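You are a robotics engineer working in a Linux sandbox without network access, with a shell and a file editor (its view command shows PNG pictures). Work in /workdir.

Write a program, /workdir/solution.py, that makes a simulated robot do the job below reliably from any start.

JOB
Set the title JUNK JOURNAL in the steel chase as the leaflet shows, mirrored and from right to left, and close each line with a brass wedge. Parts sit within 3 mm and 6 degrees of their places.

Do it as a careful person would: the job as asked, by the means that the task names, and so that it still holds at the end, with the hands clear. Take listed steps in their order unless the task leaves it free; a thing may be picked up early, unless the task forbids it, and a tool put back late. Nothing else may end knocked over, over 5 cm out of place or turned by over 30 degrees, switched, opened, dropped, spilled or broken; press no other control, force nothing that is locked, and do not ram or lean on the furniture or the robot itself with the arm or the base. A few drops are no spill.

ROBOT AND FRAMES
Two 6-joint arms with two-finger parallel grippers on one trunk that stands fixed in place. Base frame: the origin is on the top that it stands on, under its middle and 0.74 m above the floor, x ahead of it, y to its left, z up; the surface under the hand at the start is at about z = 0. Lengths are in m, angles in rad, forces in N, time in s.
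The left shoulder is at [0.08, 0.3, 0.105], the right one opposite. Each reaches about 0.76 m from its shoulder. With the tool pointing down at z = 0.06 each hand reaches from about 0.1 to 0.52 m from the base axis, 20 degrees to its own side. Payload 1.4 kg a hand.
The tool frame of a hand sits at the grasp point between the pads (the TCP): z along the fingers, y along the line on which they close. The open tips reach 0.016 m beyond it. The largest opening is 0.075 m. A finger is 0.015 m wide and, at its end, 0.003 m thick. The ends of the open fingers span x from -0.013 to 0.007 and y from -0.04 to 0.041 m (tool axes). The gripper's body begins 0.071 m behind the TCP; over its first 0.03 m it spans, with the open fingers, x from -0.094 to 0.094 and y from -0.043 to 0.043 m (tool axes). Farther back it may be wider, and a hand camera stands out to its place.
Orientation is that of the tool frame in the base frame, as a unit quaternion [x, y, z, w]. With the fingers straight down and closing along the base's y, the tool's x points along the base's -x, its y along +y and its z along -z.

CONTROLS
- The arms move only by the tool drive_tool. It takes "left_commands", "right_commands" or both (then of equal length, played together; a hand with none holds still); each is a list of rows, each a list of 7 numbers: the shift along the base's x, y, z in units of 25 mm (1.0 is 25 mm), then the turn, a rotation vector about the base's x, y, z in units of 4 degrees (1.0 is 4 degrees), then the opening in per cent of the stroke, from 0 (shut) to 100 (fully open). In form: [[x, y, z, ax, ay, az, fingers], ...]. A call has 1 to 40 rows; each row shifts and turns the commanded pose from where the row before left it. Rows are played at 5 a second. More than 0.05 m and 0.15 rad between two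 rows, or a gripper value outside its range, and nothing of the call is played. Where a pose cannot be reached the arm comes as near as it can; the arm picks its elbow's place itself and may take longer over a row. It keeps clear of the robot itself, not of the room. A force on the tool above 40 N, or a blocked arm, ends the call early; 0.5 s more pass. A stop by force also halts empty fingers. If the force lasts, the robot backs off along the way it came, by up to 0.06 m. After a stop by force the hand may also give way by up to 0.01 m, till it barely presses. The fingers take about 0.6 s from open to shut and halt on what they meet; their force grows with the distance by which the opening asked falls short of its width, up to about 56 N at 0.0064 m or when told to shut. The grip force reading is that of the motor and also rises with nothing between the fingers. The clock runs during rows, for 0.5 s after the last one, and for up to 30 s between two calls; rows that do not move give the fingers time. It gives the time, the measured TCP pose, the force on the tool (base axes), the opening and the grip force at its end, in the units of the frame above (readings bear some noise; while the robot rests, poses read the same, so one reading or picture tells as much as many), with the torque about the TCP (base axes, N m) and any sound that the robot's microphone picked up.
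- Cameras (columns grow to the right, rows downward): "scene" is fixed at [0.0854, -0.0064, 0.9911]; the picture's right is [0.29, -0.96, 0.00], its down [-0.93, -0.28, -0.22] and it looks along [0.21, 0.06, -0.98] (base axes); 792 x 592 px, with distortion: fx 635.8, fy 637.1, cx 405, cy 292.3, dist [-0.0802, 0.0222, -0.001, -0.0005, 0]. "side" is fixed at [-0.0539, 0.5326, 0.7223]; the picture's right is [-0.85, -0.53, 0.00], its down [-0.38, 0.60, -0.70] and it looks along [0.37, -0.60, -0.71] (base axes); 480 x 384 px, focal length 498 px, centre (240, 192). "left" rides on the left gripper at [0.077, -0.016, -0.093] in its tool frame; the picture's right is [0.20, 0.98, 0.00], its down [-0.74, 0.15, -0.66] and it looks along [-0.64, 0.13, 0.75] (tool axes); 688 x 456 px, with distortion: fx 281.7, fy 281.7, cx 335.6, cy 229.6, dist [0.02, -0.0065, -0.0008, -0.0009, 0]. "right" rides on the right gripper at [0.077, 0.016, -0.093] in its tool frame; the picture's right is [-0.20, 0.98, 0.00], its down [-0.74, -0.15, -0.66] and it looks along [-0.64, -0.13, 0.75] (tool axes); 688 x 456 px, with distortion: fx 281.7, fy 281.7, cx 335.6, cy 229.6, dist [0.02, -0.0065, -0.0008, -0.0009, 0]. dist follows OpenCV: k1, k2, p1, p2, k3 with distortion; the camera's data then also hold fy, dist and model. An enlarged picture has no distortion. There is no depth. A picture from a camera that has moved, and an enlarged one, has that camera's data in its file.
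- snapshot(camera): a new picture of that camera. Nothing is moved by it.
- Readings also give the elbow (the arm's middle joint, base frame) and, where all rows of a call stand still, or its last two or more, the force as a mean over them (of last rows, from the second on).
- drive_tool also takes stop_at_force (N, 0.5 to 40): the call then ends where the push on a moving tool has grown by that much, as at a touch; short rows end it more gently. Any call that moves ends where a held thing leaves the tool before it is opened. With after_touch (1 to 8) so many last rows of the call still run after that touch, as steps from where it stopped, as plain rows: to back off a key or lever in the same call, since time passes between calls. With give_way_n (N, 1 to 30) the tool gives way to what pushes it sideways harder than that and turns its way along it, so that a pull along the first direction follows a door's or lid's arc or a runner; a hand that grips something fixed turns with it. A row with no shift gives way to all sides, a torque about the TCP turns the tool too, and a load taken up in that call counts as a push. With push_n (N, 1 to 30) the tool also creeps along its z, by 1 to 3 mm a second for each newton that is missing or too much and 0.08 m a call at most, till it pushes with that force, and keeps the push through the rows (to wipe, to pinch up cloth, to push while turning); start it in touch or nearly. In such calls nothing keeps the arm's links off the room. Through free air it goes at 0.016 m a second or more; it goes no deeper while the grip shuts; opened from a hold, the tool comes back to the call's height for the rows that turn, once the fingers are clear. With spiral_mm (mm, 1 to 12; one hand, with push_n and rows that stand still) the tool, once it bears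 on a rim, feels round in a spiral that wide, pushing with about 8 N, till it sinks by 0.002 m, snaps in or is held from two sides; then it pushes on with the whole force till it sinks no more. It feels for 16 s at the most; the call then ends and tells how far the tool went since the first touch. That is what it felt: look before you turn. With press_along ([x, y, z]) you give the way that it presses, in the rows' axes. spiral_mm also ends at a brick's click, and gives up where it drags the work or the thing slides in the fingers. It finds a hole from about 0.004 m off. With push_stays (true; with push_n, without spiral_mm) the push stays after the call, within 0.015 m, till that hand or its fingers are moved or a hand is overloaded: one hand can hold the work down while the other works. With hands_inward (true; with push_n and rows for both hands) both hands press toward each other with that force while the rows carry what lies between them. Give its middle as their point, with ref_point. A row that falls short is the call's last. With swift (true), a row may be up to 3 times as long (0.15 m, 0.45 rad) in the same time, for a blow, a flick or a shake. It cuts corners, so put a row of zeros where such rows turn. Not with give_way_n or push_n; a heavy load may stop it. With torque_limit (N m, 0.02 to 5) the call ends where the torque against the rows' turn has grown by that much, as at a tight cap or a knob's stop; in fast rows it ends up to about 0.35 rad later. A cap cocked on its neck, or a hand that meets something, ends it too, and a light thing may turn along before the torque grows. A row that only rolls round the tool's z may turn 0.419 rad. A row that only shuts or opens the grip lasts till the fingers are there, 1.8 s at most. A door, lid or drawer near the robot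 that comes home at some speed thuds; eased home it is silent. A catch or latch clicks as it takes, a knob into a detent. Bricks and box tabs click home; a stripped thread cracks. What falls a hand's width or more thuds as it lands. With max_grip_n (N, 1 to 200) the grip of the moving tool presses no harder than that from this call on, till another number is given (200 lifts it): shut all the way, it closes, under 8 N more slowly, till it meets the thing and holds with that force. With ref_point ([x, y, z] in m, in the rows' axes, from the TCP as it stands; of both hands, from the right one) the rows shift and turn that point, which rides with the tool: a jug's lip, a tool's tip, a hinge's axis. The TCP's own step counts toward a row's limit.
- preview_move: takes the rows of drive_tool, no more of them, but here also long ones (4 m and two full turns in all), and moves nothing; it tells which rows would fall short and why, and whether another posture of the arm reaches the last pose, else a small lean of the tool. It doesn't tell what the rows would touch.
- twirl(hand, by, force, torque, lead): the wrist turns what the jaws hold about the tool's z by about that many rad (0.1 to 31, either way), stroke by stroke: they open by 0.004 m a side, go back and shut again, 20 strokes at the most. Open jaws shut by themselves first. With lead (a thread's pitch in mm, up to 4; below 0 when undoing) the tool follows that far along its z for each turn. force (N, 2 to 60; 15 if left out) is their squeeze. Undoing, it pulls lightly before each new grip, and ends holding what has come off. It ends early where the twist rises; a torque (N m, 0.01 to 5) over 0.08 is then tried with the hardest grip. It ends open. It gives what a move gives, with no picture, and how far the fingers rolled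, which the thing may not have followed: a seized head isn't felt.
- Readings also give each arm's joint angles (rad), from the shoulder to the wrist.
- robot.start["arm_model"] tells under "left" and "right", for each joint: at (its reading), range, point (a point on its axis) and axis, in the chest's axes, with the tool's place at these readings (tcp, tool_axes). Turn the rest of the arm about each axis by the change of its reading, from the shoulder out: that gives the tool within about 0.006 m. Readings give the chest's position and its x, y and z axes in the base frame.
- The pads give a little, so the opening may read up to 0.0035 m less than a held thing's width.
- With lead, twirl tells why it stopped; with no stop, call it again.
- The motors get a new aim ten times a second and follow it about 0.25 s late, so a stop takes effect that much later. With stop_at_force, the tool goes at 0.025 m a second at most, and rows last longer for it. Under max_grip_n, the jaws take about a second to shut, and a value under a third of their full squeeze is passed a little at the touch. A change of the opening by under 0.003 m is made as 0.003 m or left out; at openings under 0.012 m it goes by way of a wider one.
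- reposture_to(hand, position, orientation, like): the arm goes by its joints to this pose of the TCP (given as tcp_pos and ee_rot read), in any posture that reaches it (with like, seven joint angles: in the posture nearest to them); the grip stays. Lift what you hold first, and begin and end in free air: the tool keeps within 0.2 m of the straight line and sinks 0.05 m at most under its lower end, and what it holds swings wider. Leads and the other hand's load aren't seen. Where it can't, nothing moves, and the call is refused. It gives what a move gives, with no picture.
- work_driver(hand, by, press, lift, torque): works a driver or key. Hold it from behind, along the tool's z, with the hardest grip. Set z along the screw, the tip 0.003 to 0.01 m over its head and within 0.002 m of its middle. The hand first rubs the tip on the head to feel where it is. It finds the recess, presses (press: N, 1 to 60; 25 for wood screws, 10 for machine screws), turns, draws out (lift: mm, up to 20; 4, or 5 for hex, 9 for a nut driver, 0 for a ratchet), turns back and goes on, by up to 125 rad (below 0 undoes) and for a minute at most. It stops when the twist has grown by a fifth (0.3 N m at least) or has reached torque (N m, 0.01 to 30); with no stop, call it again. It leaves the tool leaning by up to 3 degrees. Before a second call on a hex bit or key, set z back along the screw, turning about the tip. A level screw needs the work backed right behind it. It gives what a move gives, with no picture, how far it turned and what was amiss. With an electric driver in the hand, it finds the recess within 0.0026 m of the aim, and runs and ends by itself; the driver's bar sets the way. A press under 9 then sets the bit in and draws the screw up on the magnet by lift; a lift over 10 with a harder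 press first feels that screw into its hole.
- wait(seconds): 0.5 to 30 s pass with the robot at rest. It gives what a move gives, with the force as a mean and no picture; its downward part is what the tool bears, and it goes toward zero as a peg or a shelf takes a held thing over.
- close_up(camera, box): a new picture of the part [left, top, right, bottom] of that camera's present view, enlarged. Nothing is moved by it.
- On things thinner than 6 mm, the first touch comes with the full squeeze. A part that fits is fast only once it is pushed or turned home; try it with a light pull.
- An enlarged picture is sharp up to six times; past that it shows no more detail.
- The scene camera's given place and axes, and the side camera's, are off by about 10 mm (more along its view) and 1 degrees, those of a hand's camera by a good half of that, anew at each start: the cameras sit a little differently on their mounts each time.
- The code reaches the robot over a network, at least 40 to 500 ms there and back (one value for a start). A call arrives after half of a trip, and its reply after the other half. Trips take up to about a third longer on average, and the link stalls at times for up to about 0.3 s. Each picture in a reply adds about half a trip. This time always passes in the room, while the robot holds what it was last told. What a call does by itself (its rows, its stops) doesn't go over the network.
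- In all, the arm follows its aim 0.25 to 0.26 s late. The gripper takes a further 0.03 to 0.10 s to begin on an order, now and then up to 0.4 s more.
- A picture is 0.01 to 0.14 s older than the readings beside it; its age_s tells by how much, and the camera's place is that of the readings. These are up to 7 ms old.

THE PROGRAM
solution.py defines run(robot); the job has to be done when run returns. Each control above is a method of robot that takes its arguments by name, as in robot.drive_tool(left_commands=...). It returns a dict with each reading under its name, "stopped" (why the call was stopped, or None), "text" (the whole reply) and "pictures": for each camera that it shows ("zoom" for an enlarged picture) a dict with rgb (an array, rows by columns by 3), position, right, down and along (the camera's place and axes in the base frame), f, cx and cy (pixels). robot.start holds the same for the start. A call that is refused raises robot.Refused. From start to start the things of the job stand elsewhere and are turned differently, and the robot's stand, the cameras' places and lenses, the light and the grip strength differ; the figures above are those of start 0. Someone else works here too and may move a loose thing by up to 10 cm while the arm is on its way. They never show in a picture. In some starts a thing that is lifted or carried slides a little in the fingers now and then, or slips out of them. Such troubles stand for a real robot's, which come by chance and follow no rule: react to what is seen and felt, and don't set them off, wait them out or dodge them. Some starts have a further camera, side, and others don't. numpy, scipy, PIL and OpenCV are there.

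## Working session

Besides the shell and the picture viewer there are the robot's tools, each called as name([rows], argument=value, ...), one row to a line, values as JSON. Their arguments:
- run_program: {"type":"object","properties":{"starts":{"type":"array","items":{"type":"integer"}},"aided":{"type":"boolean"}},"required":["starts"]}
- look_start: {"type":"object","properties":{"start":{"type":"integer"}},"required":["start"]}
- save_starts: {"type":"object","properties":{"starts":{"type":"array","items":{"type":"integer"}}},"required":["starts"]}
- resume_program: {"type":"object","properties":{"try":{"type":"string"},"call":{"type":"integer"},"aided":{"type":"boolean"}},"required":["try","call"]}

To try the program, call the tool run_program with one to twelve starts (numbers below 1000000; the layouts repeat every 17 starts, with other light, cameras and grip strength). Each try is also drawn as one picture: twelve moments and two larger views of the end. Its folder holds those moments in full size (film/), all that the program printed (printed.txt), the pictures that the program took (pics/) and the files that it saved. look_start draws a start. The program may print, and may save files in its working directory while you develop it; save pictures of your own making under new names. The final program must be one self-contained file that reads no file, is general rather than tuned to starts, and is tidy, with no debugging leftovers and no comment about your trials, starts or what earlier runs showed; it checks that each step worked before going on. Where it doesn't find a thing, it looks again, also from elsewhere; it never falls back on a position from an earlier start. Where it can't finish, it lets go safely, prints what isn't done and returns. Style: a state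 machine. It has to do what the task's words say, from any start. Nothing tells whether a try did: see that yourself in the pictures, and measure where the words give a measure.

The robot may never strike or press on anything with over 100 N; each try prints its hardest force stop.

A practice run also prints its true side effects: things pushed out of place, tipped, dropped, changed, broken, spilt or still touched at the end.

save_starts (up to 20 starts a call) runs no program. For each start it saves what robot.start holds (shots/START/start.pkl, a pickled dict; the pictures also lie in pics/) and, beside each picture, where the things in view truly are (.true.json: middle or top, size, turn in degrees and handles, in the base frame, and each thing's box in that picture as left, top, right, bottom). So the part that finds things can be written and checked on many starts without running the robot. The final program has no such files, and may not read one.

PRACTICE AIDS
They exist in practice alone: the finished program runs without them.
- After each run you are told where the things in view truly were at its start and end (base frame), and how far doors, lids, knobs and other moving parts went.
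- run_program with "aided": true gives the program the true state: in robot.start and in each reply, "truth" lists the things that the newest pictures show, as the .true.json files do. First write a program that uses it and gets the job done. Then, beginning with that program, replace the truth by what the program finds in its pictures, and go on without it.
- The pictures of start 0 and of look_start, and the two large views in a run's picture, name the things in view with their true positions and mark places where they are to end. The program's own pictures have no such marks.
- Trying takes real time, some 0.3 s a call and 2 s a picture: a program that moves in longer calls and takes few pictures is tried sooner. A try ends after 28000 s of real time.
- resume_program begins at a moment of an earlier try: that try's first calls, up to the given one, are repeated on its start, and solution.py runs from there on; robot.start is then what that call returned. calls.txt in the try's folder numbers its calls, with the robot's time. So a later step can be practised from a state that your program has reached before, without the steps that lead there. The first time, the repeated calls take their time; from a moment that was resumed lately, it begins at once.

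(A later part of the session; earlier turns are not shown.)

```bash
cd /workdir && cat src/50_arm.py src/60_plan.py
```

```text
# ---------------------------------------------------------------- driving and calibrating the arms

SIDES = ("left", "right")
DEAD_BAND = np.array([5, 12, 11, 5, 7, 5]) * 1e-3
TREMOR_SIGNS = np.array([1, 1, -1, 1, 1, 1])
TRAVEL_HEIGHT = 58 * MM


class Interrupted(Exception):
    """A move ended before its last row."""


class Calibration:
    """A Kalman filter for each arm's joint offsets and camera mount, and for the chase's place."""
    CHASE = slice(24, 27)

    def __init__(self):
        arm = [0.015] * 3 + [0.035] * 3 + [0.3 * MM] * 3 + [0.008] * 3
        self.state = np.zeros(27)
        self.covariance = np.diag(np.square(arm + arm + [0.0] * 3))

    def offsets(self, side):
        return self.state[12 * SIDES.index(side):][:6]

    def mount(self, side):
        return nudge(self.state[12 * SIDES.index(side):][6:12])

    @property
    def chase(self):
        x, y, yaw = self.state[self.CHASE]
        return pose([x, y, 0], Z * yaw)

    def put_chase(self, T, doubt):
        self.state[self.CHASE] = T[0, 3], T[1, 3], yaw_of(T)
        self.covariance[self.CHASE] = self.covariance[:, self.CHASE] = 0
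        self.covariance[self.CHASE, self.CHASE] = np.diag(np.square([doubt, doubt, 2 * doubt]))

    def update(self, residual, noise):
        """Moves the state so that residual() shrinks, unless it is too far off to be believed."""
        prior = self.state.copy()
        for _ in range(2):
            here, error, columns = self.state, residual(), []
            for step in np.eye(len(prior)) * 1e-6:
                self.state = here + step
                columns.append((residual() - error) / 1e-6)
            jacobian = np.array(columns).T
            spread = jacobian @ self.covariance @ jacobian.T + np.diag(np.square(noise))
            surprise = jacobian @ (here - prior) - error
            gain = self.covariance @ jacobian.T @ inv(spread)
            self.state = prior + gain @ surprise
        if surprise @ inv(spread) @ surprise > 50:
            self.state = prior
            return False
        self.covariance -= gain @ spread @ gain.T
        self.covariance += np.diag(np.square(([5e-4] * 6 + [0] * 6) * 2 + [0.2 * MM, 0.2 * MM, 5e-4]))
        return True


class Arm:
    """One arm. All poses are true tool poses as far as the calibration knows them."""

    def __init__(self, robot, side, calibration):
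        self.robot, self.side, self.calibration = robot, side, calibration
        self.chain = Chain(robot.start["arm_model"][side], np.array(robot.start["chest position"]))
        self.read(robot.start)
        self.command = self.joints
        self.grip = self.opening
        self.eye = Camera(robot, side)
        self.bracket = inv(self.chain.forward(self.joints)) @ self.eye.T
        self.knows_fingers = self.is_calibrated = False

    def read(self, reply):
        """Takes the joint angles from the pose reading, which is finer than their own."""
        T = pose(reply[self.side + "_tcp_pos"], Rotation.from_quat(reply[self.side + "_ee_rot"]).as_rotvec())
        self.joints = self.chain.inverse(T)
        if self.joints is None:
            self.joints = np.array(reply[self.side + "_joint angles"])[JOINTS]
        self.opening = reply[self.side + "_opening"]

    @property
    def tool(self):
        return self.chain.forward(self.joints + self.calibration.offsets(self.side))

    @property
    def camera(self):
        return self.tool @ self.calibration.mount(self.side) @ self.bracket

    def solve(self, T):
        """The joint readings at which the tool has the pose T; None if it is out of reach."""
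        joints = self.chain.inverse(T)
        if joints is None:
            return None
        joints = joints - self.calibration.offsets(self.side)
        return joints if self.chain.slack(joints) > 0.02 else None

    def rows_for(self, path):
        """The rows that lead from the present command through joint waypoints."""
        poses = [self.chain.forward(joints) for joints in [self.command, *path]]
        return [np.r_[(b[:3, 3] - a[:3, 3]) / 0.025, six_of(b @ inv(a))[3:] / (4 * DEG),
                      np.clip(100 * self.grip / FULL_OPENING, 0, 100)].tolist()
                for a, b in zip(poses, poses[1:])]

    def play(self, path, **options):
        """Sends joint waypoints as rows: one row for each, or more where they lie far apart."""
        path = self.join([self.command, *path], 30 * MM)
        rows = self.rows_for(path)
        for first in range(0, len(rows), 40):
            reply = self.robot.drive_tool(**{self.side + "_commands": rows[first:first + 40]}, **options)
            self.read(reply)
            if reply["stopped"] or "out of reach" in reply["text"]:
                self.command = self.joints
                raise Interrupted(reply["stopped"] or "out of reach")
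        self.command = path[-1]

    def is_allowed(self, T):
        """Whether the controller, which keeps the arm off the robot's body, would go to T."""
        rows = self.rows_for(np.linspace(self.command, self.reach(T), 25)[1:])
        return "last pose" not in self.robot.preview_move(**{self.side + "_commands": rows})["text"]

    def ramp(self, start, end, stride):
        a, b = self.chain.forward(start), self.chain.forward(end)
        step = six_of(inv(a) @ b)
        length = max(norm(step[:3]), 0.22 * norm(step[3:]), 0.25 * np.abs(end - start).max())
        return np.linspace(start, end, int(length / stride) + 2)[1:]

    def join(self, stops, stride):
        return [joints for a, b in zip(stops, stops[1:]) for joints in self.ramp(a, b, stride)]

    def reach(self, T):
        joints = self.solve(T)
        if joints is None:
            raise Interrupted("out of reach")
        return joints

    def move(self, T, stride=10 * MM, **options):
        """A short move. Each joint is led by its dead band, so that the tool keeps to the line."""
        start, end = self.joints, self.reach(T)
        lead = 0.8 * DEAD_BAND * np.clip((end - start) / 2e-3, -1, 1)
        self.play([start + lead, *(self.ramp(start, end, stride) + lead)], **options)

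    def settle(self, *poses, is_free=True):
        """Glides through near poses and rests at the last. A dying tremor frees the joints from friction."""
        stops = [self.joints, *map(self.reach, poses)]
        path = self.join(stops, 2.5 * MM) + stops[-1:] * 12
        left = np.arange(len(path))[::-1]
        tremor = np.outer(np.minimum(0.6 + 0.125 * left, 2.1) * (-1) ** left, DEAD_BAND * TREMOR_SIGNS)
        self.play([*(path + tremor), stops[-1]])
        if is_free and (self.tool - poses[-1])[2, 3] < 4.5 * MM:
            drift = np.clip((self.joints - self.command) / DEAD_BAND, -1.2, 1.2)
            self.command = self.command + (drift - 0.65 * np.clip(drift, -0.4, 0.4)) * DEAD_BAND

    def set_grip(self, opening, **options):
        self.grip = opening
        self.play([self.command] * 4, **options)

    def look(self, point=None, half=32 * MM, blockers=()):
        """A picture from the hand's camera: the whole of it, or a close-up of a point."""
        self.eye.T = self.camera
        view = self.eye.look(point, half, blockers)
        tip = np.r_[PAD, FINGER_BACK[:2], PAD[1:2] + Y * 3 * MM]
        root = np.r_[PAD[2:], FINGER_BACK[1:], FINGER_ROOT]
        for body in [*both_fingers(tip, self.opening), *both_fingers(root, self.opening), HAND_BODY[:4]]:
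            view.mask(carry(self.tool, body))
        return view

    def find_fingers(self):
        """Corrects the camera's place on the hand by where it sees the open fingers."""
        self.eye.T = self.bracket
        view = self.eye.look()
        guesses = [(FINGERS, pose(unit(view.eye) * k * MM)) for k in range(-24, 25, 2)]
        across = pose(-view.eye) @ view.T
        match = locate(view, guesses, 20 * MM, [7 * MM] * 3 + [0.012] * 3, plane=across)
        if match.support > 0.65:
            self.bracket = inv(match.T) @ self.bracket
        return match.support > 0.65

    def learn_from_chase(self, T):
        """Takes in that the camera sees the chase at T."""
        seen = inv(self.camera) @ T

        def residual():
            return six_of(inv(self.tool) @ self.calibration.chase @ inv(self.camera @ seen) @ self.tool)

        return self.calibration.update(residual, [1.2 * MM] * 3 + [0.4 * DEG] * 3)

    def learn_from_table(self, T):
        """Takes in that the camera sees a part at T which stands upright on the table."""
        seen = inv(self.camera) @ T
        self.calibration.update(lambda: (self.camera @ seen)[2, [0, 1, 3]], [DEG, DEG, 1.5 * MM])


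# ---------------------------------------------------------------- planning

HAND_DOWN = pose(turn=Y * np.pi)
HALF_TURN = pose(turn=Z * np.pi)
GRASP_DEPTH = 11.5 * MM
ASIDE = -4 * MM
LEAFLET_SLOPE = 0.6
HAND_CLEARANCE = 18 * MM
BULK = np.vstack([HAND_BODY, *both_fingers(FINGER_ROOT, 40 * MM)])
# The turns that lay a part on its foot, on each of its four sides, and on its face,
# and how often it has to be tipped from there to stand on its foot.
RESTS = [pose(turn=turn * np.pi / 2) for turn in (0 * X, X, -X, Y, -Y, 2 * Y)]
TIPS = [0, 1, 1, 1, 1, 2]

# `hold` is the tool's pose in the part's frame, and `start` the part's pose that it is meant for.
Plan = namedtuple("Plan", "cost arm part start hold width opening goal is_final")


def resting(kind, rest):
    """A part's pose when it lies like that at the origin of a level surface, and the box around it."""
    size = SHAPES[kind].size
    box = np.abs(rest[:3, :3]) @ size
    return pose(Z * box[2] / 2) @ rest @ pose(-Z * size[2] / 2), box


@dataclass(eq=False)
class Place:
    """A part's place in the chase's frame. Letters enter beside it and are pushed against their neighbour."""
    kind: str
    line: Line
    T: np.ndarray

    @property
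    def entry(self):
        return 0.4 * MM if self.kind == WEDGE else ASIDE

    @property
    def push(self):
        return -0.5 * MM if self.kind == WEDGE else 2 * MM

    def fits(self, T, slack=1.0):
        """Whether a part at T sits well. The slot's head stops a line before it is too far that way."""
        return is_within(six_of(inv(self.T @ pose(X * 0.7 * MM)) @ T), 2.3 * slack, 2, 1.5 * slack, 4, 4, 4.5)


@dataclass(eq=False)
class Part:
    kind: str
    T: np.ndarray

    @property
    def shape(self):
        return SHAPES[self.kind]

    @property
    def box(self):
        return self.T, self.shape.size

    @property
    def centre(self):
        return centre_of(self.T)

    @property
    def twins(self):
        """The poses in which the part looks as it does."""
        return [self.T, self.T @ HALF_TURN] if self.kind in SYMMETRIC else [self.T]

    def is_like(self, other):
        """Whether this is the same part, allowing for cameras that disagree about its place."""
        return self.kind == other.kind and any(
            is_within(six_of(inv(other.T) @ T), 40, 40, 40, 10, 10, 10) for T in self.twins)

    @property
    def rest(self):
        return int(np.argmax([rest[2, :3] @ self.T[2, :3] for rest in RESTS]))


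def places_of(line):
    """The parts' places in the chase's frame: side by side, the line centred in its slot."""
    kinds, gap = line.text + WEDGE, 0.35 * MM
    edge = (sum(WIDTH[kind] + gap for kind in kinds) - gap) / 2
    for kind in kinds:
        yield Place(kind, line, pose([edge - WIDTH[kind] / 2, line.y, FLOOR]))
        edge -= WIDTH[kind] + gap


PLACES = [place for line in LINES for place in places_of(line)]


def raised(T, height):
    return pose(Z * height) @ T


def lowest(T, points):
    return carry(T, points)[:, 2].min()


def pad_below(T, level):
    """The corners of the piece of a pad that is lower than a level, for the tool pose T."""
    pad = carry(T, PAD)
    cuts = [a + (b - a) * np.clip((level - a[2]) / max(b[2] - a[2], 1e-6), 0, 0.4)
            for a, b in (pad[[1, 2]], pad[[0, 3]])]
    return np.array([pad[0], pad[1], *cuts])


def holds_for(kind, rest):
    """Tool poses on a resting part: (hold, the width between the pads, cost, fit for the chase)."""
    lying, box = resting(kind, RESTS[rest])
    leans = range(-30, 31, 10) if rest == 0 else range(-60, 61, 10)
    depths = [GRASP_DEPTH] if rest == 0 else [GRASP_DEPTH + 4 * MM, GRASP_DEPTH - 4 * MM]
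    for quarter, lean, depth in product(range(4), leans, depths):
        hold = pose(turn=Z * quarter * np.pi / 2) @ HAND_DOWN @ pose(turn=Y * lean * DEG)
        top = BODY if rest == 0 else box[2]
        hold[2, 3] = max(top - depth, 3 * MM) - lowest(hold, PAD)
        along = quarter % 2
        pad = pad_below(hold, top)[:, along]
        tip = pad[:2].mean()
        hold[along, 3] = -(tip + pad.mean()) / 2
        for_chase = rest == 0 and along == 0
        if for_chase:
            hold[0, 3] = min(hold[0, 3], box[0] / 2 - pad.max() - 1.2 * MM)
        off_centre = abs(hold[along, 3] + tip) / box[along]
        cost = (3 if rest == 0 else 0.5) * (lean * DEG) ** 2 + 4 * max(0, off_centre - 0.15)
        yield inv(lying) @ hold, box[1 - along], cost + (depth < GRASP_DEPTH), for_chase


def release_for(kind, hold, rest):
    """The pose at the origin, and its cost, in which a held part is let go so that it comes to lie like that.

    The hand can't lean far enough to tip a part by a right angle, so the part may drop the last bit."""
    lying, _ = resting(kind, RESTS[rest])
    axis = (lying @ hold)[:3, 1]
    for tilt in (0, 10, -10, 20, -20) if abs(axis[2]) < 0.1 else ():
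        T = pose(turn=axis * tilt * DEG) @ lying
        T = raised(T, -lowest(T, corners_of(SHAPES[kind].size)))
        if lowest(T @ hold, BULK) > HAND_CLEARANCE and lowest(T @ hold, PAD) > 2 * MM:
            return T, 0.05 * abs(tilt)
    return None, np.inf


def is_pinched(hold, shape):
    """Whether the tips of the pads lie on a part's side."""
    tip = carry(hold, PAD[:2].mean(axis=0) - 2 * MM * Z)
    return np.all(np.abs(tip - Z * BODY / 2) < shape.size / 2 + 3 * MM)


def distance_to_box(points, T, size):
    """How far points lie beside a box; those above it count as far away."""
    local = carry(inv(T), points) - Z * size[2] / 2
    beside = np.abs(local) - size / 2
    distance = norm(np.maximum(beside, 0), axis=1) + np.minimum(beside.max(axis=1), 0)
    top = carry(T, Z * size[2] / 2)[2] + np.abs(T[2, :3]) @ size / 2
    return np.min(distance[points[:, 2] < top + 1 * MM], initial=1)


def is_crowded(T, boxes):
    """Whether the body of the hand would come near one of the boxes."""
    low = carry(T, BULK) - 8 * MM * Z
    return low[:, 2].min() < 2 * BODY and any(distance_to_box(low, *box) < 0.03 for box in boxes)


class Planner:
    """Chooses grasps and paths that keep the hands off the leaflets, the posts and other things."""
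    FAR_EDGE = 0.47

    def __init__(self, arms):
        self.arms = arms
        self.posts = [(np.zeros(2), 0.055, 0.07), (np.zeros(2), 0.03, 0.3)]
        self.posts += [(arm.chain.points[0, :2], 0.058, 0.17) for arm in arms]
        self.snags = []

    def is_snagged(self, arm, T):
        """Whether something has gone wrong before in much the same pose of this arm."""
        return any(other is arm and is_near(T[:3, 3], [snag[:3, 3]], 20 * MM)
                   and np.sum(T[:3, :3] * snag[:3, :3]) > 1 + 2 * np.cos(8 * DEG) for other, snag in self.snags)

    def room(self, arm, T, far_edge):
        """The hand's least distance from the leaflets and posts, and the way that leads off them."""
        wrist = carry(T, arm.chain.wrist_in_tool)
        outward = unit((wrist - arm.chain.points[0]) * [1, 1, 0])
        points = np.vstack([carry(T, np.r_[BULK, PAD]), wrist + 0.09 * outward - 0.03 * Z])
        gaps = [(np.min(far_edge + LEAFLET_SLOPE * points[:, 2] - points[:, 0]), -X)]
        for centre, radius, height in self.posts:
            away = points[points[:, 2] < height, :2] - centre
            if len(away):
                gaps.append((norm(away, axis=1).min() - radius, np.r_[unit(T[:2, 3] - centre), 0]))
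        return min(gaps, key=lambda gap: gap[0])

    def above(self, T):
        """The tool pose over T from which it is safe to travel with a part in the hand."""
        return raised(T, max(0, TRAVEL_HEIGHT - lowest(T, np.r_[BULK, PAD])))

    def cost(self, arm, T, is_at_thing=True):
        """How awkward a tool pose is; infinite if it can't be taken. No leaflet stands where a thing lies."""
        if lowest(T, BULK) < HAND_CLEARANCE or lowest(T, PAD) < 2 * MM or self.is_snagged(arm, T):
            return np.inf
        postures = [arm.solve(T), arm.solve(self.above(T))]
        if any(joints is None for joints in postures):
            return np.inf
        slack = min(min(arm.chain.slack(joints), arm.chain.bend(joints) / 2 - 0.17) for joints in postures)
        gap, _ = self.room(arm, T, max(self.FAR_EDGE, is_at_thing * (T[0, 3] + 0.035)))
        if slack < 0.05 or gap < -8 * MM:
            return np.inf
        return 6 * max(0, 0.15 - slack) + 100 * max(0, 15 * MM - gap)

    def can_set(self, arm, shape, goal, hold):
        """Whether a part that is held like that can be set at its goal, clear of the rim and its neighbour."""
        overhang = pad_below(hold, BODY)[:, 0].max() - shape.size[0] / 2
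        return overhang < 3.5 * MM and lowest(hold, PAD) > RIM - FLOOR - MM and arm.solve(goal @ hold) is not None

    def opening_for(self, T, width, boxes):
        """The widest opening with which the fingers come down beside other things, and its cost."""
        pad = pad_below(T, lowest(T, PAD) + 15 * MM)
        outline = carry(inv(T), np.vstack([trace(pad, 3 * MM)[0], pad]))
        if is_crowded(T, boxes):
            return width, np.inf
        boxes = [box for box in boxes if norm(box[0][:2, 3] - T[:2, 3]) < 0.06 + norm(box[1]) / 2]
        for play in (8 * MM, 6 * MM, 4 * MM, 2.5 * MM):
            fingers = np.vstack([np.vstack(both_fingers(outline + Y * thick, width + 2 * play))
                                 for thick in (0, 5 * MM)])
            gap = min((distance_to_box(carry(T, fingers), *box) for box in boxes), default=1)
            if gap > play / 2:
                break
        return width + 2 * play, 50 * (8 * MM - play) + 600 * max(0, 1 * MM - gap)

    def plans(self, part, goal, boxes, spots, is_due):
        """Ways to bring a part to its goal, or else to a spot from which it is easier to do."""
        picks = []
        for arm, start in product(self.arms, part.twins):
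            for hold, width, cost, for_chase in holds_for(part.kind, Part(part.kind, start).rest):
                cost += self.cost(arm, start @ hold) + 0.02 * norm(six_of(inv(start) @ goal)[3:])
                if cost < np.inf:
                    opening, squeeze = self.opening_for(start @ hold, width, boxes)
                    picks.append(Plan(cost + squeeze, arm, part, start, hold, width, opening, goal, for_chase))
        plans = [pick._replace(cost=pick.cost + self.cost(pick.arm, goal @ pick.hold))
                 for pick in picks if pick.is_final and is_due]
        if min((plan.cost for plan in plans), default=np.inf) > 2.5:
            plans += self.detours(part, picks, goal, boxes, spots)
        return [plan for plan in plans if plan.cost < np.inf]

    def next_holds(self, kind, rest, goal):
        """The best few (cost, arm, hold) with which a part that lies like that is brought further."""
        options = []
        for arm, (hold, _, cost, for_chase) in product(self.arms, holds_for(kind, rest)):
            if for_chase:
                options.append((cost + self.cost(arm, goal @ hold), arm, hold))
            elif rest:
                cost += min(release_for(kind, hold, other)[1] for other in range(6) if TIPS[other] < TIPS[rest])
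                options.append((cost + 4 * TIPS[rest], arm, hold))
        return sorted(options, key=lambda option: option[0])[:8 if rest else 4]

    def detours(self, part, picks, goal, boxes, spots):
        """Plans that put the part down again: turned, nearer to an arm, or tipped toward upright."""
        for rest in (rest for rest in range(6) if TIPS[rest] <= TIPS[part.rest]):
            lying, _ = resting(part.kind, RESTS[rest])
            releases = ((pick, *release_for(part.kind, pick.hold, rest)) for pick in picks)
            able = sorted((pick._replace(cost=pick.cost + cost, goal=T, is_final=False)
                           for pick, T, cost in releases if pick.cost + cost < np.inf), key=lambda pick: pick.cost)
            holds = self.next_holds(part.kind, rest, goal) if able else []
            for spot, yaw in product(spots, np.arange(12) * 30 * DEG):
                stop = pose(spot, Z * yaw)
                onward = min((cost + self.cost(arm, stop @ lying @ hold) for cost, arm, hold in holds), default=np.inf)
                onward += 2.5 + 2 * (norm(spot - part.T[:3, 3]) + norm(spot - goal[:3, 3]))
                for pick in able[:8] if onward < np.inf else ():
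                    tool = stop @ pick.goal @ pick.hold
                    cost = pick.cost + onward + self.cost(pick.arm, tool)
                    if cost < np.inf and not is_crowded(tool, boxes):
                        yield pick._replace(cost=cost, goal=stop @ pick.goal)

    def viewpoints(self, arm, point, count):
        """Up to `count` tool poses from which the hand's camera sees a point, from all round it."""
        found = []
        for yaw in np.arange(12) * 30 * DEG:
            options = []
            for lean, distance in product((0, 15, -15, 30, 45), (0.11, 0.15, 0.2, 0.27)):
                T = pose(point, Z * yaw) @ HAND_DOWN @ pose(turn=Y * lean * DEG) @ pose(-Z * distance)
                if lowest(T, np.r_[BULK, PAD]) > TRAVEL_HEIGHT + 20 * MM:
                    options.append((self.cost(arm, T, False) + 10 * distance + abs(lean) * DEG, T))
            cost, T = min(options, key=lambda option: option[0])
            if cost < 3.6:
                found.append(T)
        found.sort(key=lambda T: arm.solve(T)[5])
        return [found[k] for k in np.unique(np.linspace(0, len(found) - 1, count).round().astype(int)) if found]

    def route(self, arm, T):
        """Waypoints from where the arm is to T, bent around whatever the plain way would come near."""
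        path = arm.ramp(arm.joints, arm.reach(T), 20 * MM)
        waypoints = []
        for k, joints in enumerate(path[:-1]):
            between = arm.chain.forward(joints + arm.calibration.offsets(arm.side))
            gap, way = self.room(arm, between, self.FAR_EDGE)
            freedom = min(k + 1, len(path) - 1 - k) * 25 * MM
            bent = arm.solve(self.above(pose(way * np.clip(15 * MM - gap, 0, freedom)) @ between))
            waypoints.append(joints if bent is None else bent)
        waypoints.append(path[-1])
        return waypoints
```

```bash
cd /workdir && cat src/65_bench.py
```

```text
# ---------------------------------------------------------------- what lies on the bench

SURE = 0.72
LIKELY = 0.6
# How far a fit may stray from its guess: along, then about, the shape's own axes.
ON_TABLE = [5 * MM, 5 * MM, 6 * MM, 2 * DEG, 2 * DEG, 6 * DEG]
IN_SLOT = [3 * MM, 1 * MM, 0.03 * MM, 0.1 * DEG, 0.1 * DEG, 3 * DEG]
ANYHOW = [8 * MM] * 3 + [8 * DEG] * 3


def rank_of(match):
    """A wedge's plain outline also fits a letter's block, so a letter that fits counts for more."""
    return match.support + 0.2 * (match.shape.kind != WEDGE)


def identify(view, point):
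    """The part that stands upright near a point, or None."""
    guesses = [(SHAPES[kind], pose(point * [1, 1, 0], Z * yaw * DEG))
               for kind in WIDTH for yaw in range(0, 180 if kind in SYMMETRIC else 360, 10)]
    matches = [refine(view, shape, T, ON_TABLE) for _, shape, T in search(view, guesses, 14 * MM)[:8]]
    matches = [match for match in matches if match.support > SURE and match.seen > 0.5]
    return max(matches, key=rank_of, default=None)


def evidence(view, match):
    """The length of confirmed edge less that of unconfirmed edge, in model points."""
    return (2 * match.support - 1) * len(view.edges_of(match.shape, match.T).points)


def find_box(view, point, kinds):
    """The best fit of a part that lies or leans in any way near a point."""
    turns = [pose(turn=Z * yaw * DEG) @ pose(turn=X * tilt * DEG) @ pose(turn=axis * np.pi / 2)
             for axis in (0 * X, Y, Z) for tilt in range(0, 360, 15) for yaw in range(0, 180, 12)]
    guesses = [(SHAPES[kind], pose(point) @ turn @ pose(-Z * BODY / 2)) for kind in kinds for turn in turns]
    matches = [refine(view, shape, T, ANYHOW) for _, shape, T in search(view, guesses, 16 * MM, pose(point))[:25]]
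    return max(matches, key=lambda match: evidence(view, match))


def readings_of(views, box, kinds):
    """The ways in which a part can fill a box, each fitted to every view; the best confirmed first."""
    readings = []
    for kind, rest, quarter in product(kinds, RESTS, range(4)):
        T = box.T @ pose(Z * BODY / 2, Z * quarter * np.pi / 2) @ rest @ pose(-Z * BODY / 2)
        plane = pose(centre_of(T))
        readings.append([locate(view, [(SHAPES[kind], T)], 6 * MM, ANYHOW, plane=plane) for view in views])
    return sorted(readings, key=lambda matches: -sum(map(evidence, views, matches)))


def read_part(views, point, kinds, reading):
    """What the views show at a point, as one match for each; empty if it is no part."""
    if not reading:
        match = identify(views[0], point)
        if match and match.shape.kind != WEDGE:
            return [match]
        reading = [find_box(views[0], point, kinds)]
    return readings_of(views, reading[0], kinds)[0] if merit_of(reading[0]) > 0.5 else []


def shows_letter(views, reading):
    """Whether the last view leaves no doubt, since it shows the letter itself."""
    if not reading or reading[-1].shape.kind == WEDGE:
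        return False
    match = reading[-1]
    return merit_of(match) > SURE and unit(views[-1].eye - centre_of(match.T)) @ match.T[:3, 2] > 0.4


def find_chase_near(view, T, spread):
    """The chase's fit at T or a little along its slots; failing that, in a wider and wider circle."""
    fits = [refine(view, CHASE, T @ pose(X * shift * MM), spread) for shift in (0, -4, 4, -8, 8)]
    match = max(fits, key=lambda fit: merit_of(fit) + 0.02 * (fit is fits[0]))
    for turns, radius in ((range(-8, 9, 2), 0.05), (range(0, 360, 3), 0.15)):
        if merit_of(match) < 0.85:
            found = locate(view, turns_of(CHASE, T, turns), radius, [10 * MM] * 3 + [3 * DEG] * 3)
            match = found if merit_of(found) > merit_of(match) + 0.1 else match
    return match


class Bench:
    """The chase, the parts that are seated in it (in its frame), the loose parts, and other things."""

    def __init__(self):
        self.chase = np.eye(4)
        self.seated = {}
        self.loose = []
        self.clutter = []

    def move_chase(self, T):
        """Gives the chase a new pose. Loose parts that lie on it go along."""
        for part in self.loose:
            if self.is_on_chase(part.centre):
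                part.T = T @ inv(self.chase) @ part.T
        self.chase = T

    @property
    def empty(self):
        return [place for place in PLACES if place not in self.seated]

    @property
    def missing(self):
        return Counter(place.kind for place in self.empty) - Counter(part.kind for part in self.loose)

    @property
    def surplus(self):
        return Counter(part.kind for part in self.loose) - Counter(place.kind for place in self.empty)

    def boxes(self, but=None):
        """The boxes of the parts, but for one loose part or place."""
        seated = [Part(place.kind, self.chase @ T) for place, T in self.seated.items() if place is not but]
        return [part.box for part in self.loose + seated if part is not but]

    def obstacles(self, but=None):
        return self.boxes(but) + [(self.chase @ T, size) for T, size in WALLS]

    def explains(self, point):
        return any(norm(point - centre_of(T)) < 19 * MM for T, _ in self.boxes())

    def double_of(self, part):
        return next((other for other in self.loose if other.is_like(part)), None)

    def note(self, part):
        """Takes in a part that was seen closely."""
        double = self.double_of(part)
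        if double:
            double.T = part.T
        elif not self.explains(part.centre):
            self.loose.append(part)

    def is_on_chase(self, point):
        return np.all(np.abs(carry(inv(self.chase), point)[:2]) < CHASE_SIZE[:2] / 2)

    def is_in_slot(self, T, place):
        """Whether a part at T stands in the slot so that it only has to be slid to its place."""
        return is_within(six_of(inv(self.chase @ place.T) @ T), 10, 3, 5, 10, 10, 12)

    def unseat(self, place):
        self.loose.append(Part(place.kind, self.chase @ self.seated.pop(place)))

    def free_spots(self, part):
        """Clear places on the table, between the arms and the chase, to put a part down on."""
        things = [other.centre for other in self.loose if other is not part] + self.clutter
        grid = [np.array([x, y, 0]) for x in np.arange(0.18, 0.4, 0.035)
                for y in self.chase[1, 3] * 0.7 + np.arange(-0.21, 0.22, 0.035)]
        free = [spot for spot in [part.T[:3, 3] * [1, 1, 0], *grid]
                if all(norm((spot - thing)[:2]) > 60 * MM for thing in things)
                and distance_to_box(spot[None], self.chase, CHASE_SIZE) > 45 * MM]
        spots = []
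        for spot in sorted(free, key=lambda spot: norm(spot - part.centre) + abs(spot[0] - 0.24)):
            if all(norm(spot - other) > 0.08 for other in spots):
                spots.append(spot)
        return spots[:7]

    def fit_chase(self, view, in_hand=()):
        """Corrects the chase's pose by a close-up."""
        view.blockers = [*self.boxes(), *in_hand]
        match = refine(view, CHASE, self.chase, [1.5 * MM] * 3 + [0.3 * DEG] * 3)
        if match.support > 0.5:
            self.move_chase(match.T)
        return match.support > 0.5

    def anchor(self, view, in_hand=(), but=None):
        """Seen lengthwise, the chase's edges hardly tell how far along it things are; its letters do."""
        shifts = []
        for place, T in self.seated.items():
            if place is not but and place.kind != WEDGE and view.shows(carry(self.chase @ T, Z * BODY)):
                seen = self.fit_seated(view, place, in_hand)
                shifts += [] if seen is None else [seen[0, 3] - T[0, 3]]
        shift = np.median(shifts or [0])
        self.move_chase(self.chase @ pose(X * (shift - np.clip(shift, -0.7 * MM, 0.7 * MM))))

    def fit_loose(self, view, part, radius):
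        """The best match of a loose part near its pose. In a slot, the chase tells its height."""
        spread = ON_TABLE if tilt_of(part.T) < 6 * DEG else ANYHOW
        if self.is_on_chase(part.centre):
            radius, local = min(radius, 8 * MM), inv(self.chase) @ part.T
            if spread is ON_TABLE and abs(local[2, 3] - FLOOR) < 4.5 * MM and self.fit_chase(view):
                part.T, spread = self.chase @ upright(local, FLOOR), IN_SLOT
        view.blockers = self.obstacles(part)
        guesses = turns_of(part.shape, part.T, range(-10, 11, 5))
        return locate(view, guesses, radius, spread, plane=pose(part.centre))

    def fit_seated(self, view, place, in_hand=()):
        """The pose in the chase at which a close-up shows a place's part standing, or None."""
        view.blockers = [*self.obstacles(place), *in_hand]
        guesses = turns_of(SHAPES[place.kind], self.chase @ place.T, (-4, 0, 4))
        radius, least = (4 * MM, 0.75) if place.kind == WEDGE else (9 * MM, LIKELY)
        match = locate(view, guesses, radius, IN_SLOT, tries=2)
        return inv(self.chase) @ match.T if match.support > least and match.seen > 0.25 else None
```

```bash
cd /workdir && sed -n 1,420p src/70_job.py
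```

```text
# ---------------------------------------------------------------- the job

PARKS = (1.5, 1.05, 1.9, 0.2)
PATIENCE = 14
UNSLIPPED = [0.07 * MM, 0.3 * MM, 0.07 * MM, 0.1 * DEG, 0.2 * DEG, 0.1 * DEG]
SLIPPED = [3 * MM, 0.1 * MM, 5 * MM, 0.1 * DEG, 30 * DEG, 0.1 * DEG]


class Setback(Exception):
    """A step didn't work; the state machine goes on with the state that is named."""

    def __init__(self, reason, state):
        super().__init__(reason)
        self.state = state


class Typesetter:
    """The state machine. Each state is a method that returns the next state."""

    def __init__(self, robot):
        self.robot = robot
        self.calibration = Calibration()
        self.arms = [Arm(robot, side, self.calibration) for side in SIDES]
        self.cameras = [Camera(robot, name) for name in ("scene", "side") if name in robot.start["pictures"]]
        self.planner = Planner(self.arms)
        self.bench = Bench()
        self.plan = None
        self.held, self.held_support = None, 0
        self.misfits = 0
        self.leads, self.examined, self.lost = [], [], []
        self.setbacks = Counter()

    def run(self):
        state = self.find_chase
        try:
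            while state and self.setbacks[self.place] < PATIENCE:
                try:
                    state = state()
                except (Setback, Interrupted, self.robot.Refused) as trouble:
                    print(f"{state.__name__}: {trouble}")
                    self.setbacks[self.place] += 1
                    self.planner.snags.append((self.arm, self.arm.tool))
                    state = trouble.state if isinstance(trouble, Setback) else self.recover
        finally:
            self.finish()

    @property
    def place(self):
        """The first place that is still empty."""
        return next(iter(self.bench.empty), None)

    @property
    def in_hand(self):
        """The held part's box, as a list that may be empty."""
        return [] if self.held is None else [(self.arm.tool @ self.held, self.plan.part.shape.size)]

    # Moves that several states share

    def nearest_arm(self, point):
        return min(self.arms, key=lambda arm: norm(arm.chain.points[0] - point))

    def travel(self, arm, T, opening=None):
        clear = self.planner.above(arm.tool)
        if clear[2, 3] > arm.tool[2, 3] + 10 * MM:
            outward = unit((clear[:3, 3] - arm.chain.points[0]) * [1, 1, 0])
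            lifts = (pose(outward * shift * MM) @ clear for shift in (0, -10, 10, -25, 25))
            arm.move(next((lift for lift in lifts if arm.solve(lift) is not None), clear))
        arm.grip = opening or arm.grip
        arm.play(self.planner.route(arm, T))

    def park(self, arm, angle=PARKS[0]):
        swivel = arm.chain.points[0] * [1, 1, 0]
        T = pose(swivel, Z * np.sign(swivel[1]) * angle) @ pose([0.24, 0, 0.13]) @ HAND_DOWN
        if norm(arm.tool[:3, 3] - T[:3, 3]) > 0.04:
            self.travel(arm, T)

    def take_turn(self, arm):
        """Gives the room over the table to one arm."""
        for other in self.arms:
            if other is not arm:
                self.park(other)
        self.arm = arm

    def overviews(self):
        """Yields the fixed cameras again and again, with the arms in one posture after another."""
        for angle in PARKS:
            for arm in self.arms:
                self.park(arm, angle)
            yield from self.cameras

    def tour(self, arm, point, count):
        """Takes the open hand to viewpoints all round a point, and yields at each."""
        self.take_turn(arm)
        viewpoints = self.planner.viewpoints(arm, point, count)
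        ways = [norm(arm.solve(T) - arm.joints) for T in viewpoints]
        for T in viewpoints[::-1] if ways and ways[-1] < ways[0] else viewpoints:
            try:
                self.travel(arm, T)
            except Interrupted:
                continue
            if arm.grip < FULL_OPENING:
                arm.set_grip(FULL_OPENING)
            yield

    def steer(self, *aims):
        """Glides the held part through poses in the chase's frame. Returns the pose that it is seen in."""
        bench = self.bench
        self.arm.settle(*(bench.chase @ aim @ inv(self.held) for aim in aims), is_free=aims[-1][2, 3] > RIM)
        view, match = self.look_at_held()
        if match.support < 0.5 * self.held_support and match.seen > 0.3:
            raise Setback("the part has shifted in the fingers", self.recover)
        if not bench.fit_chase(view, self.in_hand):
            raise Setback("the chase isn't where it was seen", self.recover)
        bench.anchor(view, self.in_hand)
        return inv(bench.chase) @ self.arm.tool @ self.held

    def aim(self, shift, z):
        """A pose for the held part, shifted along the line from its place.

        A part that meets the rim creeps away from the shoulder, so the aim is a little on the near side."""
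        inward = unit(carry(inv(self.bench.chase @ self.place.T), self.arm.chain.points[0]))
        return self.place.T @ pose([shift, 0.4 * MM * inward[1], z - FLOOR])

    def let_go(self):
        """Opens the fingers and lifts them off. Returns the part's pose."""
        arm = self.arm
        T, self.held = arm.tool @ self.held, None
        arm.set_grip(arm.opening + 9 * MM)
        arm.move(raised(arm.tool, 25 * MM), stride=5 * MM)
        return T

    # Looks that several states share

    def sight_chase(self):
        """Finds the chase with the working hand's camera and learns from it."""
        arm, bench = self.arm, self.bench
        bench.move_chase(self.calibration.chase)
        view = arm.look(blockers=bench.boxes() + self.in_hand)
        spread = np.array([10 * MM] * 3 + [3 * DEG] * 3) / (4 if arm.is_calibrated else 1)
        match = find_chase_near(view, bench.chase, spread)
        if merit_of(match) < LIKELY:
            return False
        bench.move_chase(match.T)
        if self.in_hand:
            bench.anchor(view, self.in_hand)
        seen = inv(arm.camera) @ bench.chase
        if not arm.learn_from_chase(bench.chase):
            self.calibration.put_chase(bench.chase, 10 * MM)
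        bench.move_chase(arm.camera @ seen)
        return True

    def sight_part(self, part, radius=6 * MM, least=0.5):
        """Finds a loose part near where it is expected. Returns the view and the match."""
        view = self.arm.look(part.centre, 28 * MM + 0.8 * radius)
        match = self.bench.fit_loose(view, part, radius)
        if merit_of(match) < least:
            self.doubt(part)
            raise Setback(f"{part.kind} isn't where it was seen", self.survey)
        part.T = match.T
        return view, match

    def doubt(self, part):
        """Forgets a part; only a hand's camera may tell what lies there."""
        self.bench.loose.remove(part)
        self.lost.append(part.centre)

    def look_at_held(self):
        """A close-up of the held part, and its fit there if it sits in the fingers as it did."""
        tool = self.arm.tool
        view = self.arm.look(centre_of(tool @ self.held), 50 * MM, self.bench.obstacles())
        return view, refine(view, HeldShape(self.plan.part.shape, self.held), tool, UNSLIPPED)

    def measure_slip(self):
        """Between the pads the part lies in shadow, so a slip counts only if the picture is plain about it."""
        (view, match), tool = self.look_at_held(), self.arm.tool
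        if match.support < 0.55:
            guesses = [(match.shape, tool @ pose(Z * depth * MM, Y * turn * DEG))
                       for turn in range(-45, 46, 5) for depth in (0, 6)]
            across = pose(tool[:3, 3] - view.eye) @ view.T
            slips = [refine(view, shape, T, SLIPPED, tool) for _, shape, T in search(view, guesses, 8 * MM, across)[:6]]
            slips = [slip for slip in slips if is_pinched(inv(slip.T @ self.held) @ tool, slip.shape.shape)
                     and slip.support > match.support + 0.2]
            match = max([match, *slips], key=partial(evidence, view))
        self.held, self.held_support = inv(tool) @ match.T @ self.held, match.support

    def align(self, camera):
        """Corrects a fixed camera's pose by where it sees the chase, of which an arm may hide half."""
        bench = self.bench
        view = camera.look(bench.chase[:3, 3], 0.16, bench.boxes())
        match = locate(view, turns_of(CHASE, bench.chase, range(-4, 5, 2)), 60 * MM, [0.02] * 6)
        if merit_of(match) > max(0.45, camera.merit - 0.1):
            camera.T, camera.merit = bench.chase @ inv(match.T) @ camera.T, merit_of(match)

    def search_with(self, camera, earlier):
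        """Names the things that a fixed camera sees. Those that it can't be sure of become leads."""
        bench, is_first = self.bench, not earlier and not self.bench.seated
        for point in blobs_in(camera.look(), bench.chase[:3, 3], 0.5)[:30]:
            if not bench.missing or bench.explains(point) or is_near(point, bench.clutter):
                continue
            part = next((part for part in earlier if is_near(point, [part.centre])), None)
            if not (part or bench.is_on_chase(point) or is_near(point, self.lost, 25 * MM)):
                match = identify(camera.look(point), point)
                trusts_wedge = is_first and point[0] < Planner.FAR_EDGE
                if match and (match.shape.kind != WEDGE or trusts_wedge and match.support > 0.82):
                    part = Part(match.shape.kind, upright(match.T))
            if part is None:
                self.add_lead(point)
            elif not (bench.explains(part.centre) or bench.double_of(part)):
                bench.loose.append(part)
        for part in [part for part in bench.loose if part.kind in bench.surplus and bench.missing]:
            self.doubt(part)
            self.add_lead(part.centre)

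    def add_lead(self, point):
        if not is_near(point, self.leads + self.examined, 20 * MM):
            self.leads.append(point)

    def spot(self, lead):
        """The unknown thing that the hand's camera sees at a lead. Others that it sees become leads."""
        bench, view = self.bench, self.arm.look()
        for T, size in bench.boxes():
            view.mask(carry(T, corners_of(size)))
        blobs = [blob for blob in blobs_in(view, lead, 0.17) if not bench.explains(blob)]
        point = next((blob for blob in blobs if is_near(blob, [lead], 30 * MM)), None)
        for blob in blobs[:3]:
            if blob is point:
                self.examined.append(point)
            else:
                self.add_lead(blob)
        return lead if point is None and bench.is_on_chase(lead) else point

    # States that find things

    def find_chase(self):
        guesses = [(CHASE, pose([0.38, -0.1, 0], Z * yaw * DEG)) for yaw in range(0, 360, 4)]
        matches = []
        for camera in self.overviews():
            matches.append(locate(camera.look(), guesses, 0.45, [0.02] * 5 + [0.1], tries=4, grain=3 * MM))
            if merit_of(matches[-1]) > SURE:
                break
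        match = max(matches, key=merit_of)
        if merit_of(match) < 0.35:
            raise Setback("the chase isn't seen", self.find_chase)
        self.calibration.put_chase(match.T, 25 * MM)
        self.arm = self.nearest_arm(match.T[:3, 3])
        return self.calibrate

    def calibrate(self):
        arm, sightings = self.arm, []
        for _ in self.tour(arm, self.calibration.chase[:3, 3], 5):
            arm.knows_fingers = arm.knows_fingers or arm.find_fingers()
            sightings.append(self.sight_chase())
        if sightings and not any(sightings):
            raise Setback("the hand's camera doesn't see the chase", self.find_chase)
        arm.is_calibrated = True
        return self.choose if self.bench.loose or self.leads else self.survey

    def survey(self):
        """Looks for the loose parts with the fixed cameras, and notes where to look for the rest."""
        bench = self.bench
        bench.move_chase(self.calibration.chase)
        earlier, bench.loose = bench.loose, []
        self.leads, self.examined = [], []
        for camera in self.overviews():
            self.align(camera)
            self.search_with(camera, earlier)
            self.leads = [lead for lead in self.leads if not bench.explains(lead)]
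            is_promising = self.lost and is_near(self.lost[-1], self.leads, 0.12)
            if not bench.missing or is_promising and camera is self.cameras[-1]:
                break
        bench.loose += [part for part in earlier if part.kind in bench.missing
                        and not (bench.explains(part.centre) or bench.double_of(part))]
        if not (bench.missing or earlier or bench.seated):
            bench.clutter = list(self.leads)
        sweep = [bench.chase[:3, 3] * Y + [x, y, 0] for x in (0.2, 0.42) for y in (0, -0.22, 0.22)]
        for point in self.lost[-1:] + sweep:
            self.add_lead(np.r_[point[:2], BODY / 2])
        return self.choose

    def examine(self):
        """Looks closely and from all sides at what lies at the next lead."""
        bench, arm, lead = self.bench, self.arm, self.leads.pop(0)
        self.examined.append(lead)
        views, reading = [], []
        for count, _ in enumerate(self.tour(arm, lead, 4)):
            point = centre_of(reading[-1].T) if reading else self.spot(lead)
            if point is not None:
                views.append(arm.look(point, 40 * MM, bench.obstacles()))
                reading = read_part(views, point, bench.missing, reading)
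            if not reading:
                views = []
            if shows_letter(views, reading) or count and not reading:
                break
        if reading and np.median([merit_of(match) for match in reading]) > SURE:
            bench.note(Part(reading[-1].shape.kind, max(reading, key=merit_of).T))
        return self.choose

    def inspect(self):
        """Looks at the seated parts from several sides, and takes back those that don't sit well."""
        bench = self.bench
        seated = list(bench.seated)
        if not seated:
            return self.survey if bench.missing else self.choose
        unknown = [place for place in bench.empty[:1] if place.kind in bench.missing]
        middle, poses, views = self.calibration.chase[:3, 3], {place: [] for place in seated + unknown}, 0
        for _ in self.tour(self.nearest_arm(middle), middle, 4):
            if self.sight_chase():
                view = self.arm.look(carry(bench.chase, Z * RIM), 85 * MM)
                views += bench.fit_chase(view)
                for place in poses:
                    T = bench.fit_seated(view, place)
                    poses[place] += [] if T is None else [six_of(T)]
        if not views:
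            raise Setback("the hand's camera doesn't see the chase", self.find_chase)
        for place, found in poses.items():
            if len(found) >= (2 if place in unknown else 1):
                bench.seated[place] = nudge(np.median(found, axis=0))
                if not place.fits(bench.seated[place]):
                    bench.unseat(place)
            elif place in seated:
                self.lost.append(centre_of(bench.chase @ bench.seated.pop(place)))
        state = self.survey if bench.missing else self.choose
        if any(place not in bench.seated for place in seated):
            raise Setback("a part doesn't sit in its place", state)
        return state

    # States that move parts

    def choose(self):
        bench, place = self.bench, self.place
        if place is None:
            return None
        bench.move_chase(self.calibration.chase)
        if bench.missing and self.leads and len(self.examined) < 30:
            likely = self.lost[-3:] or [bench.chase[:3, 3]]
            self.leads.sort(key=lambda lead: norm(lead - likely, axis=1).min())
            self.arm = self.nearest_arm(self.leads[0])
            return self.examine if self.arm.is_calibrated else self.calibrate
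        self.leads, self.examined = [], []
        parts = self.next_parts()
        plans = [plan for part in parts
                 for plan in self.planner.plans(part, bench.chase @ place.T, bench.obstacles(part),
                                                bench.free_spots(part), part.kind == place.kind)]
        if not plans:
            bench.loose = [part for part in bench.loose if part not in parts]
            self.planner.snags.clear()
            self.setbacks[place] += 3
            raise Setback(f"no {place.kind} is in reach", self.survey)
        self.plan = plan = min(plans, key=lambda plan: plan.cost)
        plan.part.T, self.misfits = plan.start, 0
        self.take_turn(plan.arm)
        if not plan.arm.is_calibrated:
            return self.calibrate
        barred = [T for T in (plan.start @ plan.hold, plan.goal @ plan.hold) if not plan.arm.is_allowed(T)]
        self.planner.snags += [(plan.arm, T) for T in barred]
        return self.choose if barred else self.approach

    def next_parts(self):
        """The parts to choose from: one that only needs sliding, else one that is in the way, else the next."""
        bench, place = self.bench, self.place
        right = [part for part in bench.loose if part.kind == place.kind]
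        standing = [part for part in right if any(bench.is_in_slot(T, place) for T in part.twins)]
        if standing:
            return standing
        for later in PLACES[PLACES.index(place):]:
            if later.line is place.line and later in bench.seated:
                bench.unseat(later)
        return [part for part in bench.loose if bench.is_on_chase(part.centre)] or right

    def approach(self):
        """Looks at the part from over it, and makes sure that it is what it was taken for."""
        arm, plan, part = self.arm, self.plan, self.plan.part
        self.travel(arm, self.planner.above(part.T @ plan.hold), plan.opening)
        if self.bench.is_on_chase(part.centre):
            self.sight_chase()
        view, match = self.sight_part(part, 32 * MM, SURE if part.kind == WEDGE else LIKELY)
        if tilt_of(part.T) < 5 * DEG and not self.bench.is_on_chase(part.centre):
            rival = identify(view, part.centre)
            if rival and rank_of(rival) > rank_of(match) + 0.08 and not part.is_like(Part(rival.shape.kind, rival.T)):
                part.kind, part.T = rival.shape.kind, rival.T
                raise Setback("a part was misread", self.survey)
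            seen = inv(arm.camera) @ part.T
            arm.learn_from_table(part.T)
            part.T = arm.camera @ seen
        if arm.solve(part.T @ plan.hold) is None:
            raise Setback(f"{part.kind} needs another grasp", self.choose)
        return self.grasp

    def grasp(self):
        arm, plan, part = self.arm, self.plan, self.plan.part
        gate = GRASP_DEPTH + 8 * MM
        arm.move(raised(part.T @ plan.hold, gate))
        if plan.opening < plan.width + 15 * MM:
            arm.settle(raised(part.T @ plan.hold, gate))
            self.sight_part(part)
        for slack in (1, 1, 1.3, 2):
            arm.settle(part.T @ plan.hold)
            self.sight_part(part)
            if is_within((part.T @ plan.hold - arm.tool)[:3, 3] / slack, 1.6, 1.6, 2.2):
                break
        else:
            raise Setback(f"the fingers don't come down beside {part.kind}", self.survey)
        error = six_of(inv(arm.tool) @ part.T @ plan.hold)
        self.held, self.held_support = nudge(error * [1, 0, 1, 0, 1, 0]) @ inv(plan.hold), 0
        self.bench.loose.remove(part)
        arm.set_grip(0)
        if not -4.5 * MM < arm.opening - plan.width < 2.5 * MM:
            self.lost.append(centre_of(self.let_go()))
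            raise Setback(f"the fingers didn't close on {part.kind}", self.survey)
        if plan.is_final and self.bench.is_in_slot(part.T, self.place):
            return self.slide_home
        return self.carry if plan.is_final else self.set_down

    def carry(self):
        goal = self.calibration.chase @ pose(X * ASIDE) @ self.place.T
        self.travel(self.arm, self.planner.above(goal @ inv(self.held)))
        if not self.sight_chase():
```

```bash
cd /workdir && sed -n '421,$p' src/70_job.py
```

```text
            raise Setback("the chase isn't seen", self.recover)
        self.measure_slip()
        return self.line_up

    def line_up(self):
        aim = self.aim(self.place.entry, RIM + 3.5 * MM)
        way = [self.aim(ASIDE, FLOOR + BODY + 8 * MM), self.aim(ASIDE, RIM + 6 * MM)]
        for slack in (1, 1, 1, 1.3, 1.3, 1.6):
            if not self.planner.can_set(self.arm, self.plan.part.shape, self.bench.chase @ aim, inv(self.held)):
                raise Setback("the part has slipped too far to be set", self.put_aside)
            error = six_of(inv(aim) @ self.steer(*way, aim))
            if is_within(error / slack, 1.4, 0.7, 3.5, 2.5, 2.5, 1.5):
                return self.lower
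            if error[2] > 7 * MM:
                break
            way = []
        raise Setback("the part doesn't come in line with the slot", self.recover)

    def lower(self):
        place = self.place
        seen = self.steer(self.aim(place.entry, FLOOR + 2 * MM), self.aim(place.push, FLOOR + MM),
                          self.aim(place.push, FLOOR - MM))
        if seen[2, 3] > FLOOR + 5 * MM:
            raise Setback("the part doesn't enter the slot", self.recover)
        return self.release if place.fits(seen) else self.slide_home

    def slide_home(self):
        place = self.place
        for slack in (1, 1.4, 1.8):
            seen = self.steer(self.aim(place.push, FLOOR + MM), self.aim(place.push, FLOOR - 1.8 * MM * slack))
            if place.fits(seen, slack):
                return self.release
        raise Setback("the part doesn't go home", self.recover)

    def release(self):
        bench, place = self.bench, self.place
        bench.seated[place] = place.T
        centre = centre_of(self.let_go())
        view = self.arm.look(centre, 65 * MM)
        if not bench.fit_chase(view):
            return self.inspect
        bench.anchor(view, but=place)
        seen = bench.fit_seated(view, place)
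        if seen is None or not place.fits(seen):
            return self.inspect
        bench.seated[place] = seen
        self.planner.snags.clear()
        self.lost.clear()
        return self.choose if bench.empty else self.inspect

    def set_down(self):
        arm, goal = self.arm, self.plan.goal
        self.travel(arm, self.planner.above(goal @ inv(self.held)))
        self.measure_slip()
        arm.move(raised(goal @ inv(self.held), 5 * MM))
        arm.settle(raised(goal @ inv(self.held), -1.5 * MM), is_free=False)
        if (arm.tool @ self.held - goal)[2, 3] > 7 * MM:
            self.bench.clutter.append(goal[:3, 3])
            raise Setback("something lies on the spot", self.put_aside)
        part = Part(self.plan.part.kind, self.let_go())
        if max(tilt_of(self.plan.start), tilt_of(goal)) > 8 * DEG:
            self.lost.append(part.centre)
            self.leads = [part.centre]
        else:
            self.bench.loose.append(part)
            self.sight_part(part, 8 * MM)
        return self.inspect if self.misfits else self.choose

    def recover(self):
        """Tries the chase again with a part that is still held, or notes where it was lost."""
        arm = self.arm
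        if self.held is None:
            return self.inspect
        arm.set_grip(0)
        if arm.opening < 8 * MM:
            self.lost.append(centre_of(arm.tool @ self.held))
            self.held = None
            return self.inspect
        self.misfits += 1
        return self.carry if self.plan.is_final and self.misfits < 3 else self.put_aside

    def put_aside(self):
        """Finds a spot for the held part, from where it can be taken anew."""
        bench, plan = self.bench, self.plan
        detours = self.planner.detours(plan.part, [plan._replace(cost=0, hold=inv(self.held))],
                                       bench.chase @ self.place.T, bench.obstacles(), bench.free_spots(plan.part))
        put_back = plan._replace(cost=99, goal=plan.start, is_final=False)
        self.plan = min([put_back, *detours], key=lambda plan: plan.cost)
        self.misfits += 1
        return self.set_down

    def finish(self):
        """Puts down what is still held, takes the hands clear, and tells what isn't done."""
        troubles = Setback, Interrupted, self.robot.Refused
        if self.held is not None:
            with suppress(*troubles):
                self.put_aside()
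                self.set_down()
        if self.held is not None:
            with suppress(*troubles):
                self.arm.move(raised(self.arm.tool, -(self.arm.tool @ self.held)[2, 3]), stop_at_force=6)
            with suppress(*troubles):
                self.let_go()
        for arm in self.arms:
            with suppress(*troubles):
                self.park(arm)
        left = [f"{place.kind} of {place.line.text}" for place in self.bench.empty]
        print("Not set: " + ", ".join(left) if left else "Both lines are set and wedged.")


def run(robot):
    Typesetter(robot).run()
```

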